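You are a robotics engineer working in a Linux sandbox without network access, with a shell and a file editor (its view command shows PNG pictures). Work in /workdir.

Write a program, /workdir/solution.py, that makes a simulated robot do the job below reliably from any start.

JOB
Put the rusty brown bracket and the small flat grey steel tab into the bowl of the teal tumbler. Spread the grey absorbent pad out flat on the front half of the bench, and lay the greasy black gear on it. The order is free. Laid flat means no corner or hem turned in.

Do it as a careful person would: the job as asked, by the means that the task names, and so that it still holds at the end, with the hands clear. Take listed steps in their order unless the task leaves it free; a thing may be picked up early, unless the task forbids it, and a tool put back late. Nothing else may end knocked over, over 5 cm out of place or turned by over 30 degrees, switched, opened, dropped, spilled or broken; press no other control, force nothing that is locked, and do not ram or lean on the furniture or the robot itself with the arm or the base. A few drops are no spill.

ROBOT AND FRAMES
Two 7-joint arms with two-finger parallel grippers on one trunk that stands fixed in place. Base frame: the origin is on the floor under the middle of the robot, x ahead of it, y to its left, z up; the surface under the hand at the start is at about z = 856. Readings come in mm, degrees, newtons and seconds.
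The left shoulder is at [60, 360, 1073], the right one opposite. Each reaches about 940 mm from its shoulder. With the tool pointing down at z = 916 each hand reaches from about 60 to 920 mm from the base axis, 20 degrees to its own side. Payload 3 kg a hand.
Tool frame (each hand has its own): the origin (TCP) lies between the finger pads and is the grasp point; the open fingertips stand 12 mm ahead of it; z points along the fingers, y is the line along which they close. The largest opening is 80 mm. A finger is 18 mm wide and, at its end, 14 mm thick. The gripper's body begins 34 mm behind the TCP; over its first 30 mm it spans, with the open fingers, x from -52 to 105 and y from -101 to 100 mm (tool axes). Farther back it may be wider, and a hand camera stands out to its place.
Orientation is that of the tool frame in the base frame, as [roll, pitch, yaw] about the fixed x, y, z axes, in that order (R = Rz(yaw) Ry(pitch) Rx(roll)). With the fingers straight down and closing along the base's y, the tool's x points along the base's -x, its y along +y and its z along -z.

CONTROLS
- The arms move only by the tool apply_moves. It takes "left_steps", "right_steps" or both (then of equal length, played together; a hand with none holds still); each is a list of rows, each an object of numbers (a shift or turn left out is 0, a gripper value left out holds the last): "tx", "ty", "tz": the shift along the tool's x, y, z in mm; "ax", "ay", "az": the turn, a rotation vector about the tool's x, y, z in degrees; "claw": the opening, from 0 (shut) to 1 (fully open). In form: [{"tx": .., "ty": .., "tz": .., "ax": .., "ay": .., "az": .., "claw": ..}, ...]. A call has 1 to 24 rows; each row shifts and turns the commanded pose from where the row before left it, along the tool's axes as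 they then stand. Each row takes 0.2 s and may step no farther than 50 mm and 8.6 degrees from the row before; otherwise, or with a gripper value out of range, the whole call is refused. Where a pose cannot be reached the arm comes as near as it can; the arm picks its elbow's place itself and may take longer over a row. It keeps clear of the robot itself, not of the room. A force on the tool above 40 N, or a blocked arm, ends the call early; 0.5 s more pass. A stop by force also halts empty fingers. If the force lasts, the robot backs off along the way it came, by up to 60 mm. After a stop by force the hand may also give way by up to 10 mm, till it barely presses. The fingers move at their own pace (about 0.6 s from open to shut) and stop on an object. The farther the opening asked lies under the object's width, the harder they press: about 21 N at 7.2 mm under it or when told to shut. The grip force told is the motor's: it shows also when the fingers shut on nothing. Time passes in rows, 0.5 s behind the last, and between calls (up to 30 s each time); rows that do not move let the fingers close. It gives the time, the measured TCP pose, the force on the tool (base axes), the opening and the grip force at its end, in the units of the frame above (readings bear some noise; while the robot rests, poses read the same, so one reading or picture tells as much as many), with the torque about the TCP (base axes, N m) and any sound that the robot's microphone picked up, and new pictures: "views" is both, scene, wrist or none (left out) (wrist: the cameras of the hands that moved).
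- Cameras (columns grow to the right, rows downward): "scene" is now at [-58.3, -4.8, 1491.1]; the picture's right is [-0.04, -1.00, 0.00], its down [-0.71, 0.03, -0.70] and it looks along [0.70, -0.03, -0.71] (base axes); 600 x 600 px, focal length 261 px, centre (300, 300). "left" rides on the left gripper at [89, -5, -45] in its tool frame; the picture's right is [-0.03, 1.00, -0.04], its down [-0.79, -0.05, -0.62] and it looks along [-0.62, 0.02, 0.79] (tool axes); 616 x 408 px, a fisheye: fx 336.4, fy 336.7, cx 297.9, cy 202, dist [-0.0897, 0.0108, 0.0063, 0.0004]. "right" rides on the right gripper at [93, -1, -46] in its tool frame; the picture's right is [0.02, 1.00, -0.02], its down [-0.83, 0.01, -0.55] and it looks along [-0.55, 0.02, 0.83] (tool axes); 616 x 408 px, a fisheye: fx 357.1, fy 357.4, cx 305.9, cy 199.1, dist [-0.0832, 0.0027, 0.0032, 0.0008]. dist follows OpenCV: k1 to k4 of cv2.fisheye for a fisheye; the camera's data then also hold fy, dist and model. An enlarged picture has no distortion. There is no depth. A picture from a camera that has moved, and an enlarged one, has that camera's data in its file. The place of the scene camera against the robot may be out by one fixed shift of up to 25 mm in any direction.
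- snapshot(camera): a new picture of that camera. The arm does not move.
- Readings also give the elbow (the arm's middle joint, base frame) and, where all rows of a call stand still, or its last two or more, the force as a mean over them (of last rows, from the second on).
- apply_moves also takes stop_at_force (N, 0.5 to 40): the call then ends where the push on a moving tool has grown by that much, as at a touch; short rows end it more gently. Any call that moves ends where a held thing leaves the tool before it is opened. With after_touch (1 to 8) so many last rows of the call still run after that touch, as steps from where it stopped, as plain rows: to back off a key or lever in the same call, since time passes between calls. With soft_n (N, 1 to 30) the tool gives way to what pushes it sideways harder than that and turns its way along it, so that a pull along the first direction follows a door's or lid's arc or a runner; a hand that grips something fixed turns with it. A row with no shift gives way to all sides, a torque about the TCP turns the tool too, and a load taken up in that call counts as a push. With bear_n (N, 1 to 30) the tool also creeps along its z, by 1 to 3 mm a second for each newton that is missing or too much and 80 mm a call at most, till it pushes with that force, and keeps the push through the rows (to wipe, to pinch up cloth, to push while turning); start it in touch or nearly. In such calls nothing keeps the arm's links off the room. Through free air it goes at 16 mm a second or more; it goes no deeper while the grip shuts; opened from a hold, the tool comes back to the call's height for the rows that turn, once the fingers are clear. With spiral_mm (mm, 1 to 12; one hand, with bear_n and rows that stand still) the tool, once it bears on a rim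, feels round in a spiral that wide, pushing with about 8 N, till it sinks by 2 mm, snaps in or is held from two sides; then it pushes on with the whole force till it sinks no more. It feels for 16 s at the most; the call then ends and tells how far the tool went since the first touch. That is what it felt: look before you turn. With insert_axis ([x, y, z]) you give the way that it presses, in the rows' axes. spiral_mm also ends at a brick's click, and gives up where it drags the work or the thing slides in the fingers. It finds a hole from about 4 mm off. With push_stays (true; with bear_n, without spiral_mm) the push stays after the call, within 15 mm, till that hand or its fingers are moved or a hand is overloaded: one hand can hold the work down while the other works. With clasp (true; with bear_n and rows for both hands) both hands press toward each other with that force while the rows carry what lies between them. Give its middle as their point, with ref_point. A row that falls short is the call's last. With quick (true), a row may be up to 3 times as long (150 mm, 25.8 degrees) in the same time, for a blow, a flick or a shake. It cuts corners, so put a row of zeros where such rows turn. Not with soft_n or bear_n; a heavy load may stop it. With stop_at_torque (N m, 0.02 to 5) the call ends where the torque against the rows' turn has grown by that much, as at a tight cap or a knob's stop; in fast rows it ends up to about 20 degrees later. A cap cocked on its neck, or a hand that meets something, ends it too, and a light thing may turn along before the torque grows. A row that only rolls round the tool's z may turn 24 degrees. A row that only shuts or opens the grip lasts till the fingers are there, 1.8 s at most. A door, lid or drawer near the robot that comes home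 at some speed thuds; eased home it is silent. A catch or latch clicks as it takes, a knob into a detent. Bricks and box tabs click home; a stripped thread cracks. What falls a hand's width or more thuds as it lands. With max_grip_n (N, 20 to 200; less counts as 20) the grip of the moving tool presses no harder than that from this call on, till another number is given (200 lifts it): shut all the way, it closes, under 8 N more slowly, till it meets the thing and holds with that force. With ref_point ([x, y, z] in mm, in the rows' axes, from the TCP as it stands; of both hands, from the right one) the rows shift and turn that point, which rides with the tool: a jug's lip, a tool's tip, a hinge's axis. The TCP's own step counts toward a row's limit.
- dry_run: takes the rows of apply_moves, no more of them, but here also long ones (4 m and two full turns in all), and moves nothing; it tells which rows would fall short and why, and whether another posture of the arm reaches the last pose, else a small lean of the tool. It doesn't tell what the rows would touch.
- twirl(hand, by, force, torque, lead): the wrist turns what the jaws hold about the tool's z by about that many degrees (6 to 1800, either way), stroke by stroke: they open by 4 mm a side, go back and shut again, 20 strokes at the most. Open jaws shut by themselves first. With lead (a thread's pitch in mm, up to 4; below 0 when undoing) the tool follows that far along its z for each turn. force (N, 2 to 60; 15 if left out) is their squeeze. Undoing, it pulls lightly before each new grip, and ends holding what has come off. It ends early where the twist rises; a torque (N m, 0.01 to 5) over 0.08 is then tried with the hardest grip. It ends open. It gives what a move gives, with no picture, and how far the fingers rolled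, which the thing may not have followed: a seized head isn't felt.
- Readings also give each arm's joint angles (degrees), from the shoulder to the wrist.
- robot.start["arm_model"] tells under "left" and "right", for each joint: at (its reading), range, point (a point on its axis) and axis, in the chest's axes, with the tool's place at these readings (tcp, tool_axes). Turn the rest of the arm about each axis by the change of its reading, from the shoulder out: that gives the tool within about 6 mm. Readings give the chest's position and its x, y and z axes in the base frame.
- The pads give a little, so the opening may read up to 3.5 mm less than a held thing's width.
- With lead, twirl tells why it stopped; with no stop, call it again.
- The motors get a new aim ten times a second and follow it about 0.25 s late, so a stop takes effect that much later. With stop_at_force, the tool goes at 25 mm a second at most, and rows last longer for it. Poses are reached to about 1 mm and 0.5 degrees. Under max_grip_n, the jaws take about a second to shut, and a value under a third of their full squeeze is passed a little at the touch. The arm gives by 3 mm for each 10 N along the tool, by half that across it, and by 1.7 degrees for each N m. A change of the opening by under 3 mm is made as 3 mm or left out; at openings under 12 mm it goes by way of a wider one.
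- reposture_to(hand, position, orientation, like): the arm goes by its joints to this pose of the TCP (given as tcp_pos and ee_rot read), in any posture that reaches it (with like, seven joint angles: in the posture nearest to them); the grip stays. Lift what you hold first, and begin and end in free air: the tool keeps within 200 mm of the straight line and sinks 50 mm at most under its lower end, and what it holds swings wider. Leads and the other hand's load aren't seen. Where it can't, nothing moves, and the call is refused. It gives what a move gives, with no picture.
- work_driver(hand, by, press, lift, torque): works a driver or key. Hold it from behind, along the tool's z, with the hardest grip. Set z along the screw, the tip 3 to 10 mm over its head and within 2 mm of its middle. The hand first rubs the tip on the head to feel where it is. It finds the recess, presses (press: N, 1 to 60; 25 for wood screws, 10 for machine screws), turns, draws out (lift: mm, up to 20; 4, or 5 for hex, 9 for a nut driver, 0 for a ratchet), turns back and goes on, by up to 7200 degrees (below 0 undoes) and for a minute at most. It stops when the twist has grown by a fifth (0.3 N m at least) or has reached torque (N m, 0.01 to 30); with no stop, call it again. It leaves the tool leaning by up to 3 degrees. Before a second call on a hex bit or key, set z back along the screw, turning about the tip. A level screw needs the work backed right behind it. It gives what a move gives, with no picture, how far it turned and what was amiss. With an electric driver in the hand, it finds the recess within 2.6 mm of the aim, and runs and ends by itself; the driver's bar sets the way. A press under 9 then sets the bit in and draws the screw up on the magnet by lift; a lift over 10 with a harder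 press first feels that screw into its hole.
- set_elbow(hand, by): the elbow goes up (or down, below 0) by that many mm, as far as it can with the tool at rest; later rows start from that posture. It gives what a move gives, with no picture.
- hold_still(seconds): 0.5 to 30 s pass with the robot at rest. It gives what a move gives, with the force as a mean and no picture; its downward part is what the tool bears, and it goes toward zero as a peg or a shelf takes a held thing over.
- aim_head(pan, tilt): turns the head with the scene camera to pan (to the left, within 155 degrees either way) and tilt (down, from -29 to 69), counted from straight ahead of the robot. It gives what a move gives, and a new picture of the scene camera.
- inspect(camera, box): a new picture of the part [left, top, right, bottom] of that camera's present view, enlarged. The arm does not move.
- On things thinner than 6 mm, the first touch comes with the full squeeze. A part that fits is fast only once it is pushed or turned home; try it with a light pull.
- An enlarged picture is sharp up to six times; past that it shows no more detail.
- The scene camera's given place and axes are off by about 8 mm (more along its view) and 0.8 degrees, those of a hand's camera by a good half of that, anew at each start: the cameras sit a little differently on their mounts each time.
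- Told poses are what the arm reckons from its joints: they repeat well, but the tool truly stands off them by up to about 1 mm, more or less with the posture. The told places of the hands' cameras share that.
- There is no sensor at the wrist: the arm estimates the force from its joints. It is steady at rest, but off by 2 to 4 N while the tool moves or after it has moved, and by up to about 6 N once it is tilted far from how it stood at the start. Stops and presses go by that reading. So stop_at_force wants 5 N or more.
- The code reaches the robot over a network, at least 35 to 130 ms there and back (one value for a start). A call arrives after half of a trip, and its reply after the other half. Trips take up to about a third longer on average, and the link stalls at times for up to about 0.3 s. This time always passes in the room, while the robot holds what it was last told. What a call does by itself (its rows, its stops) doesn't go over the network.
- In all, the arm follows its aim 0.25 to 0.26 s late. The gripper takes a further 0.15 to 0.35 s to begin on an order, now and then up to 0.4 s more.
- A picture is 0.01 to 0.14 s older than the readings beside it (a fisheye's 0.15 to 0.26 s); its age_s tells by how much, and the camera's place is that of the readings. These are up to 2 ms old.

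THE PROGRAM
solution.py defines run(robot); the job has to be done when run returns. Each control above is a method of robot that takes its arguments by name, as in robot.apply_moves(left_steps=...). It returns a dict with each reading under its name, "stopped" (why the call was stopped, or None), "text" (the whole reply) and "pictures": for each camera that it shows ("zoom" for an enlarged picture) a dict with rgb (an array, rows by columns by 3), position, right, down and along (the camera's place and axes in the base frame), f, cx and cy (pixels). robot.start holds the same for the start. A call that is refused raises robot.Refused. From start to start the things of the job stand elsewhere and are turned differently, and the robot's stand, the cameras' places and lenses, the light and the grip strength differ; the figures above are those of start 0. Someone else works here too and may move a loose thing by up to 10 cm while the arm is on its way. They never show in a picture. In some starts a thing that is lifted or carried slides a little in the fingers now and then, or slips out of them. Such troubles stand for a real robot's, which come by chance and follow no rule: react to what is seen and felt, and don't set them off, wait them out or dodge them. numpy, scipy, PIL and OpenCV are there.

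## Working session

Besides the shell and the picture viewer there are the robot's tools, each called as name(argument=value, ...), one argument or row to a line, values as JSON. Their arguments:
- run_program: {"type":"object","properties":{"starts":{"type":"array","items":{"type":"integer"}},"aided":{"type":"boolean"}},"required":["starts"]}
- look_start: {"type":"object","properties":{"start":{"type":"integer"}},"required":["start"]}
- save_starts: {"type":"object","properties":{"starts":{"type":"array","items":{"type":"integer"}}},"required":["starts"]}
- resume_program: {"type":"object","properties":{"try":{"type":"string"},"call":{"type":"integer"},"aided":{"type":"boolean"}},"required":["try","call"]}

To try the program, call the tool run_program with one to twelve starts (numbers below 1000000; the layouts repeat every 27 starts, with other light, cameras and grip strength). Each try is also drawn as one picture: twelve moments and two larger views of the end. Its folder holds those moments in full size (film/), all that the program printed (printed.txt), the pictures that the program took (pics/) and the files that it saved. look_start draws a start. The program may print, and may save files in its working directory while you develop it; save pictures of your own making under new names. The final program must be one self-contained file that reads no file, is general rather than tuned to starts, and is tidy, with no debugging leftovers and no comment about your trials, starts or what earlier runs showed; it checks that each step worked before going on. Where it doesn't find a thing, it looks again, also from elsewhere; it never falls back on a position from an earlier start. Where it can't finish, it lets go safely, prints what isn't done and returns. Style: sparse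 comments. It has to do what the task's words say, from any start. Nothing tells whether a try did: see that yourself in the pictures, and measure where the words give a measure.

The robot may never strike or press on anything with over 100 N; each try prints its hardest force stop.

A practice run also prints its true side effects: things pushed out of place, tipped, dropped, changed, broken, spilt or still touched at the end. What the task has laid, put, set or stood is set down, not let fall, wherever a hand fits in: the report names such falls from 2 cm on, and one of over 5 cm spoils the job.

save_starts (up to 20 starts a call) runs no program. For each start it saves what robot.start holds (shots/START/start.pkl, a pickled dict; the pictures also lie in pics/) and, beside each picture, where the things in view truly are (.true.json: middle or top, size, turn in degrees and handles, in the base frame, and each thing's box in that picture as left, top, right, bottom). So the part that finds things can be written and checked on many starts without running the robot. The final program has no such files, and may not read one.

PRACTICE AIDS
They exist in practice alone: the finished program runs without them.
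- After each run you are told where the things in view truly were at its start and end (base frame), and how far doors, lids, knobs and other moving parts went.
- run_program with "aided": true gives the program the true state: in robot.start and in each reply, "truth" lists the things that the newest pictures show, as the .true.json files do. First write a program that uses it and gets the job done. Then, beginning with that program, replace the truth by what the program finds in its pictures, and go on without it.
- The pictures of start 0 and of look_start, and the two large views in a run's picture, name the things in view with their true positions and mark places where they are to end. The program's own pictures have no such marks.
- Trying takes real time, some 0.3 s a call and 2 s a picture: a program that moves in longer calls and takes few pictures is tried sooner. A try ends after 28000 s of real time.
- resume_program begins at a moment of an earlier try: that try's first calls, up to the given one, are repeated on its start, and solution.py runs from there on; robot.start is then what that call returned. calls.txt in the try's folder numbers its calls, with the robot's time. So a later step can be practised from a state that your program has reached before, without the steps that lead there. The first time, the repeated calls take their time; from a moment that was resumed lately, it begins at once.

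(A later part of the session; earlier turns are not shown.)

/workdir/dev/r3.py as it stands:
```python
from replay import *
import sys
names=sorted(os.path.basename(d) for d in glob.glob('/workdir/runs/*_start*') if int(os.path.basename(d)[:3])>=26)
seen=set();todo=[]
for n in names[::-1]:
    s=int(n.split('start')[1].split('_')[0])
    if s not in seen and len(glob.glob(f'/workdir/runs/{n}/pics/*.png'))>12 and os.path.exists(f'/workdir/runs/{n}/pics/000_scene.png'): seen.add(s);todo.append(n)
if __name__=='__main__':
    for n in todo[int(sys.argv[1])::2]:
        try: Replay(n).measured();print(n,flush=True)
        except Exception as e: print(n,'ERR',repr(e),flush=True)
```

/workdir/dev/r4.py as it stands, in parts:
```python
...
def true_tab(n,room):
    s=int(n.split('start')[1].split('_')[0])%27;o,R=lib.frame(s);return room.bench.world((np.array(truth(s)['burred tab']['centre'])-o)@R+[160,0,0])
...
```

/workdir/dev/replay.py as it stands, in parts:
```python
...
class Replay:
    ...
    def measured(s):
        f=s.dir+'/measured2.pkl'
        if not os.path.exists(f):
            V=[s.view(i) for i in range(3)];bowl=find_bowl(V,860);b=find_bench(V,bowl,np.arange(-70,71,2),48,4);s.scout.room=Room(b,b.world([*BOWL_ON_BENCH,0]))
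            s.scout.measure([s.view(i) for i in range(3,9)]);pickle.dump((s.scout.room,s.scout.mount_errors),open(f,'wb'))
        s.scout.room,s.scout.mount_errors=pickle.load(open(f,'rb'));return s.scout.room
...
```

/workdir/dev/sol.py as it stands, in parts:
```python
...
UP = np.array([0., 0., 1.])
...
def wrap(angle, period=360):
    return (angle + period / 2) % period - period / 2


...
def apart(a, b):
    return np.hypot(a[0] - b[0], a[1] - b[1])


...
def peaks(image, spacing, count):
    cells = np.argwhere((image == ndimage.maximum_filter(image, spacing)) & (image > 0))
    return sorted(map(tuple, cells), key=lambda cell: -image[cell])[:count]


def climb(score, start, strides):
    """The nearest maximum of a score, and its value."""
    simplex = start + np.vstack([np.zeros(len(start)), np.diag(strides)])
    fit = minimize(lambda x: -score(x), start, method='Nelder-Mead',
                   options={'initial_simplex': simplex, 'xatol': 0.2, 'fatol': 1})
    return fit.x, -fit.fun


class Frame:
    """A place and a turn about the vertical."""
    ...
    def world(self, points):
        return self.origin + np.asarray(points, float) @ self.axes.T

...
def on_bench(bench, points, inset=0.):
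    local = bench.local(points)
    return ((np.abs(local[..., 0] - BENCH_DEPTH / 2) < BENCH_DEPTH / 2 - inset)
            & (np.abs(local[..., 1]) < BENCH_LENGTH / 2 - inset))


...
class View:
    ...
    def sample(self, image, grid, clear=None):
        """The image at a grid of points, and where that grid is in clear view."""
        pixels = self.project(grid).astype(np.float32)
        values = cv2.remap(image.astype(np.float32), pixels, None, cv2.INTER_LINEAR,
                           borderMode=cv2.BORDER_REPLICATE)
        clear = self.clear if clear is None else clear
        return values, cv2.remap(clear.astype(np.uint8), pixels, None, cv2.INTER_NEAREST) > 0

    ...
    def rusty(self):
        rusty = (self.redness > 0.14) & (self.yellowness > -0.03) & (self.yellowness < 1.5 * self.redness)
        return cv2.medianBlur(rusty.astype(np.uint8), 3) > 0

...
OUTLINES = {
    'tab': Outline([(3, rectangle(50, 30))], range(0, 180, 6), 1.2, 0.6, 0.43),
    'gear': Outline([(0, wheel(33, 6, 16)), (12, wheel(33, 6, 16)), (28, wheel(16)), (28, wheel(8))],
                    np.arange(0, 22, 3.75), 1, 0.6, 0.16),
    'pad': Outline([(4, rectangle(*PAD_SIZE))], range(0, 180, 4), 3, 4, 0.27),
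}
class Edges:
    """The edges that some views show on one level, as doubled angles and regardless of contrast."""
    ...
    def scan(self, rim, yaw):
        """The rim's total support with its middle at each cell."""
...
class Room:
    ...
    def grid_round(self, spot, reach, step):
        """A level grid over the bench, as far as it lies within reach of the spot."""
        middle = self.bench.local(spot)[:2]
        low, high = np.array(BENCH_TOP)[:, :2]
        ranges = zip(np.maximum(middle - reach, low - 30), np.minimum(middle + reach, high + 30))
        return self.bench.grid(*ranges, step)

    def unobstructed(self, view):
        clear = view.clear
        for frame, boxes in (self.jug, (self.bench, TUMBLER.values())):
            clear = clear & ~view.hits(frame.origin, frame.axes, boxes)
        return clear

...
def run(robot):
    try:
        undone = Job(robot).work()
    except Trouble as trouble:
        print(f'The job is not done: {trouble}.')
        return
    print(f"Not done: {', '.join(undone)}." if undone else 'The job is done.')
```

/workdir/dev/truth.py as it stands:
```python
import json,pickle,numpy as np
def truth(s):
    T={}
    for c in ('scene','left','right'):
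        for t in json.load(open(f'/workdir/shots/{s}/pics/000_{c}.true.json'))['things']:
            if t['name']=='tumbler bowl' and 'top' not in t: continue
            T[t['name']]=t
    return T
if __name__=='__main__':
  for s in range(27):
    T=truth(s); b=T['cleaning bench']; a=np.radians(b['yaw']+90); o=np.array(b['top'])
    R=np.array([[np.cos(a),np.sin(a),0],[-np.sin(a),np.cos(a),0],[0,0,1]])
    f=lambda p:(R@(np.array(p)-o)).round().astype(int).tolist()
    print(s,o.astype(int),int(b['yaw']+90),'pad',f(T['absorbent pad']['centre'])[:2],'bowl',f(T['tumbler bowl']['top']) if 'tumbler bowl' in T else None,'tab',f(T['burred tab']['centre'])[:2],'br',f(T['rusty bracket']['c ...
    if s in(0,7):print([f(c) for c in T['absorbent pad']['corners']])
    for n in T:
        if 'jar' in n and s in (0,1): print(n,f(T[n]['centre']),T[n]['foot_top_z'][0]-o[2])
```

```bash
cd /workdir/dev && cat > r5.py <<'EOF'
from r4 import *
def fields(views,room,grid):
    F={k:np.zeros(grid.shape[:2],np.complex64) for k in('plain','m1','m2','m3')};weights=1e-6
    for view in views:
        cl = room.unobstructed(view) & ~ndimage.maximum_filter(view.rusty(), 3)
        values, seen = view.sample(np.log(view.grey + 10), grid, cl)
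        sight = view.position - grid
        weight = (300 * sight[..., 2] / (sight ** 2).sum(2)) ** 2 * ndimage.minimum_filter(seen, 5);weights=weights+weight
        for k in F:
            if k!='plain': values=cv2.medianBlur(values,5)
            down, right = np.gradient(cv2.GaussianBlur(values, (0, 0), 0.7))
            edges = (down + 1j * right) ** 2
            edges /= np.abs(edges) / 2 + cv2.GaussianBlur(np.abs(edges), (0, 0), 3) + 0.008 ** 2
            F[k]+=weight*edges
    F['p+m2']=(F['plain']+F['m2'])/2
    out={}
    for k in F:
        L=Edges.__new__(Edges);L.frame,L.step=Frame(grid[0, 0], room.bench.yaw), apart(grid[0, 0], grid[0, 1]);L.field,L.seen=ndimage.gaussian_filter(F[k]/weights,0.5),weights>1e-3;out[k]=L
    return out
rims, turns, step, slack, least = OUTLINES['tab'];rim=rims[0][1];radius=np.abs(rim).max()
t_=np.linspace(6,20,12)
over=np.array([a*(25+t_)+1j*b*15 for a in(1,-1) for b in(1,-1)]+[a*25+1j*b*(15+t_) for a in(1,-1) for b in(1,-1)])
def cands2(L,grid,room):
    def sides(place):
        support, seen = L.support(rim, *place)
        return support.mean(1) / np.maximum(seen.mean(1), 0.5)
    def score(place):
        s = np.sort(sides(place));return (s.mean() + s[0]) / 2
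    scans = np.dstack([L.scan(rim, yaw) for yaw in turns]);out=[]
    for cell in peaks(scans.max(2) * on_bench(room.bench, grid), int(radius / step), 5):
        p,sc=climb(score, (*grid[cell][:2], turns[scans[cell].argmax()]), (step, step, 2));out.append((sc,p,sides(p),scans[cell].max()/128,L.support(over,*p)[0].mean(1)))
    return out
if __name__=='__main__':
    res={}
    for n in todo[int(sys.argv[1])::2]:
        R=Replay(n);room=R.measured();V=[R.view(i) for i in range(3,9)];t=true_tab(n,room)
        grid=room.grid_round(room.bench.world([300,0,0]),1200,step)
        for k,L in fields(V,room,grid+3*UP).items(): res[n,k]=cands2(L,grid,room),t
        print(n,flush=True)
    pickle.dump(res,open(f'r5_{sys.argv[1]}.pkl','wb'))
EOF
export PYTHONDONTWRITEBYTECODE=1 OMP_NUM_THREADS=1; (timeout 3000 python r5.py 0 > r5a.txt 2>&1 &  timeout 3000 python r5.py 1 > r5b.txt 2>&1; wait); tail -n2 r5?.txt
```

```text
Still running in the background as job /tmp/bash_jobs.1000/23024d2b8874 (pid 13261).
```

```bash
cd /workdir && cat runs/050_start5005/printed.txt; echo; cat runs/051_start5022/printed.txt; echo; grep -il "force" runs/0{4[4-9],5?}_*/printed.txt; grep -v "apply_moves$" runs/050_start5005/calls.txt runs/051_start5022/calls.txt | head; cat runs/0{4[6-9],5?}_*/printed.txt | sed 's/The job is done.//' | cut -c1-110 | sort | uniq -c | sort -rn
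```

```text
The job is done.

The job is done.

     55 
     17 Setback (gear on the pad): the gear slipped out of the fingers.
     16 Setback (bracket in the bowl): the bracket slipped out of the fingers.
     11 Setback (tab in the bowl): the tab slipped out of the fingers.
      6 Setback (gear on the pad): the hand cannot bring the gear to its place.
      4 Setback (tab in the bowl): the tab was missed by the fingers.
      1 Setback (tab in the bowl): the tab is nowhere to be seen.
      1 Setback (gear on the pad): the gear was missed by the fingers.
```

```bash
cd /workdir/dev && cat > r6.py <<'EOF'
from replay import *
res={**pickle.load(open('r5_0.pkl','rb')),**pickle.load(open('r5_1.pkl','rb'))}
S={'cur':lambda c:c[0],'mean':lambda c:c[2].mean(),'2/3':lambda c:(2*c[2].mean()+c[2].min())/3,
 'cur-over':lambda c:c[0]-np.maximum(c[4],0).mean(),'mean-over':lambda c:c[2].mean()-np.maximum(c[4],0).mean(),'cur-over/2':lambda c:c[0]-c[4].mean()/2}
for mode in('plain','m1','m2','m3','p+m2'):
    for k,f in S.items():
        T=[];F=[]
        for (n,m),(C,t) in res.items():
            if m==mode: T.append(max([f(c) for c in C if apart(c[1],t)<25],default=0));F.append(max([f(c) for c in C if apart(c[1],t)>=25],default=0))
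        T=np.array(T);F=np.array(F);print(f'{mode:6}{k:11}',np.sort(T)[:6],round(np.median(T),2),np.sort(F)[::-1][:4],round(np.median(F),2),'gap',round((T-F).min(),2))
    E=np.array([ (max(C,key=lambda c:c[0])[1]-max(res[n,'plain'][0],key=lambda c:c[0])[1]) for (n,m),(C,t) in res.items() if m==mode]);E[:,2]=wrap(E[:,2],180);print('   vs plain',np.abs(E).max(0),E.std(0))
EOF
PYTHONDONTWRITEBYTECODE=1 python r6.py
```

```text
plain cur         [0.31 0.43 0.46 0.46 0.47 0.47] 0.69 [0.35 0.35 0.33 0.33] 0.26 gap 0.02
plain mean        [0.58 0.59 0.6  0.6  0.61 0.63] 0.8 [0.59 0.56 0.54 0.51] 0.44 gap 0.13
plain 2/3         [0.41 0.48 0.5  0.51 0.52 0.53] 0.73 [0.42 0.39 0.38 0.37] 0.31 gap 0.09
plain cur-over    [0.19 0.37 0.39 0.39 0.39 0.39] 0.61 [0.25 0.23 0.22 0.21] 0.12 gap 0.1
plain mean-over   [0.48 0.51 0.51 0.54 0.54 0.56] 0.72 [0.43 0.43 0.42 0.41] 0.31 gap 0.19
plain cur-over/2  [0.29 0.44 0.44 0.44 0.45 0.46] 0.68 [0.38 0.35 0.33 0.33] 0.2 gap 0.07
   vs plain [0. 0. 0.] [0. 0. 0.]
m1    cur         [0.44 0.46 0.5  0.5  0.51 0.52] 0.75 [0.37 0.36 0.36 0.36] 0.27 gap 0.15
m1    mean        [0.56 0.63 0.64 0.66 0.66 0.67] 0.83 [0.59 0.55 0.55 0.52] 0.43 gap 0.13
m1    2/3         [0.48 0.52 0.56 0.56 0.56 0.56] 0.78 [0.41 0.4  0.39 0.39] 0.31 gap 0.16
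m1    cur-over    [0.37 0.37 0.39 0.42 0.42 0.45] 0.68 [0.28 0.27 0.26 0.26] 0.12 gap 0.24
m1    mean-over   [0.49 0.54 0.54 0.55 0.58 0.58] 0.75 [0.44 0.43 0.41 0.4 ] 0.3 gap 0.25
m1    cur-over/2  [0.44 0.45 0.49 0.5  0.5  0.51] 0.75 [0.41 0.4  0.38 0.37] 0.22 gap 0.17
   vs plain [2.82 1.81 4.56] [0.38 0.31 0.7 ]
m2    cur         [0.46 0.49 0.49 0.5  0.51 0.53] 0.76 [0.39 0.37 0.37 0.37] 0.27 gap 0.15
m2    mean        [0.57 0.64 0.64 0.65 0.66 0.66] 0.82 [0.59 0.55 0.52 0.52] 0.43 gap 0.14
m2    2/3         [0.5  0.54 0.55 0.56 0.56 0.58] 0.78 [0.41 0.41 0.41 0.4 ] 0.32 gap 0.17
m2    cur-over    [0.36 0.39 0.39 0.42 0.43 0.46] 0.68 [0.31 0.31 0.29 0.29] 0.14 gap 0.16
m2    mean-over   [0.5  0.51 0.53 0.55 0.57 0.58] 0.75 [0.43 0.42 0.41 0.4 ] 0.31 gap 0.21
m2    cur-over/2  [0.45 0.46 0.47 0.5  0.5  0.5 ] 0.75 [0.44 0.38 0.37 0.37] 0.23 gap 0.12
   vs plain [2.69 1.6  4.29] [0.41 0.31 0.85]
m3    cur         [0.45 0.47 0.48 0.49 0.5  0.5 ] 0.74 [0.41 0.4  0.39 0.38] 0.28 gap 0.13
m3    mean        [0.58 0.61 0.62 0.62 0.64 0.64] 0.81 [0.58 0.54 0.51 0.5 ] 0.43 gap 0.15
m3    2/3         [0.49 0.52 0.54 0.54 0.55 0.55] 0.77 [0.43 0.42 0.42 0.4 ] 0.32 gap 0.17
m3    cur-over    [0.33 0.37 0.37 0.4  0.41 0.45] 0.67 [0.36 0.32 0.32 0.31] 0.15 gap 0.11
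m3    mean-over   [0.48 0.49 0.5  0.55 0.55 0.56] 0.74 [0.42 0.42 0.41 0.4 ] 0.31 gap 0.18
m3    cur-over/2  [0.42 0.44 0.45 0.47 0.48 0.49] 0.74 [0.46 0.43 0.39 0.38] 0.24 gap 0.11
   vs plain [2.74 1.52 2.9 ] [0.43 0.34 0.97]
p+m2  cur         [0.4  0.44 0.48 0.49 0.49 0.5 ] 0.72 [0.36 0.36 0.35 0.35] 0.26 gap 0.11
p+m2  mean        [0.55 0.63 0.64 0.65 0.65 0.66] 0.81 [0.59 0.54 0.54 0.52] 0.43 gap 0.11
p+m2  2/3         [0.45 0.51 0.54 0.54 0.54 0.54] 0.75 [0.41 0.4  0.38 0.38] 0.31 gap 0.13
p+m2  cur-over    [0.33 0.35 0.38 0.41 0.42 0.43] 0.64 [0.28 0.25 0.25 0.25] 0.12 gap 0.24
p+m2  mean-over   [0.48 0.53 0.54 0.57 0.59 0.59] 0.74 [0.44 0.43 0.41 0.41] 0.31 gap 0.24
p+m2  cur-over/2  [0.41 0.41 0.47 0.47 0.48 0.49] 0.72 [0.39 0.39 0.36 0.35] 0.2 gap 0.19
   vs plain [3.14 2.01 1.98] [0.35 0.25 0.44]
```

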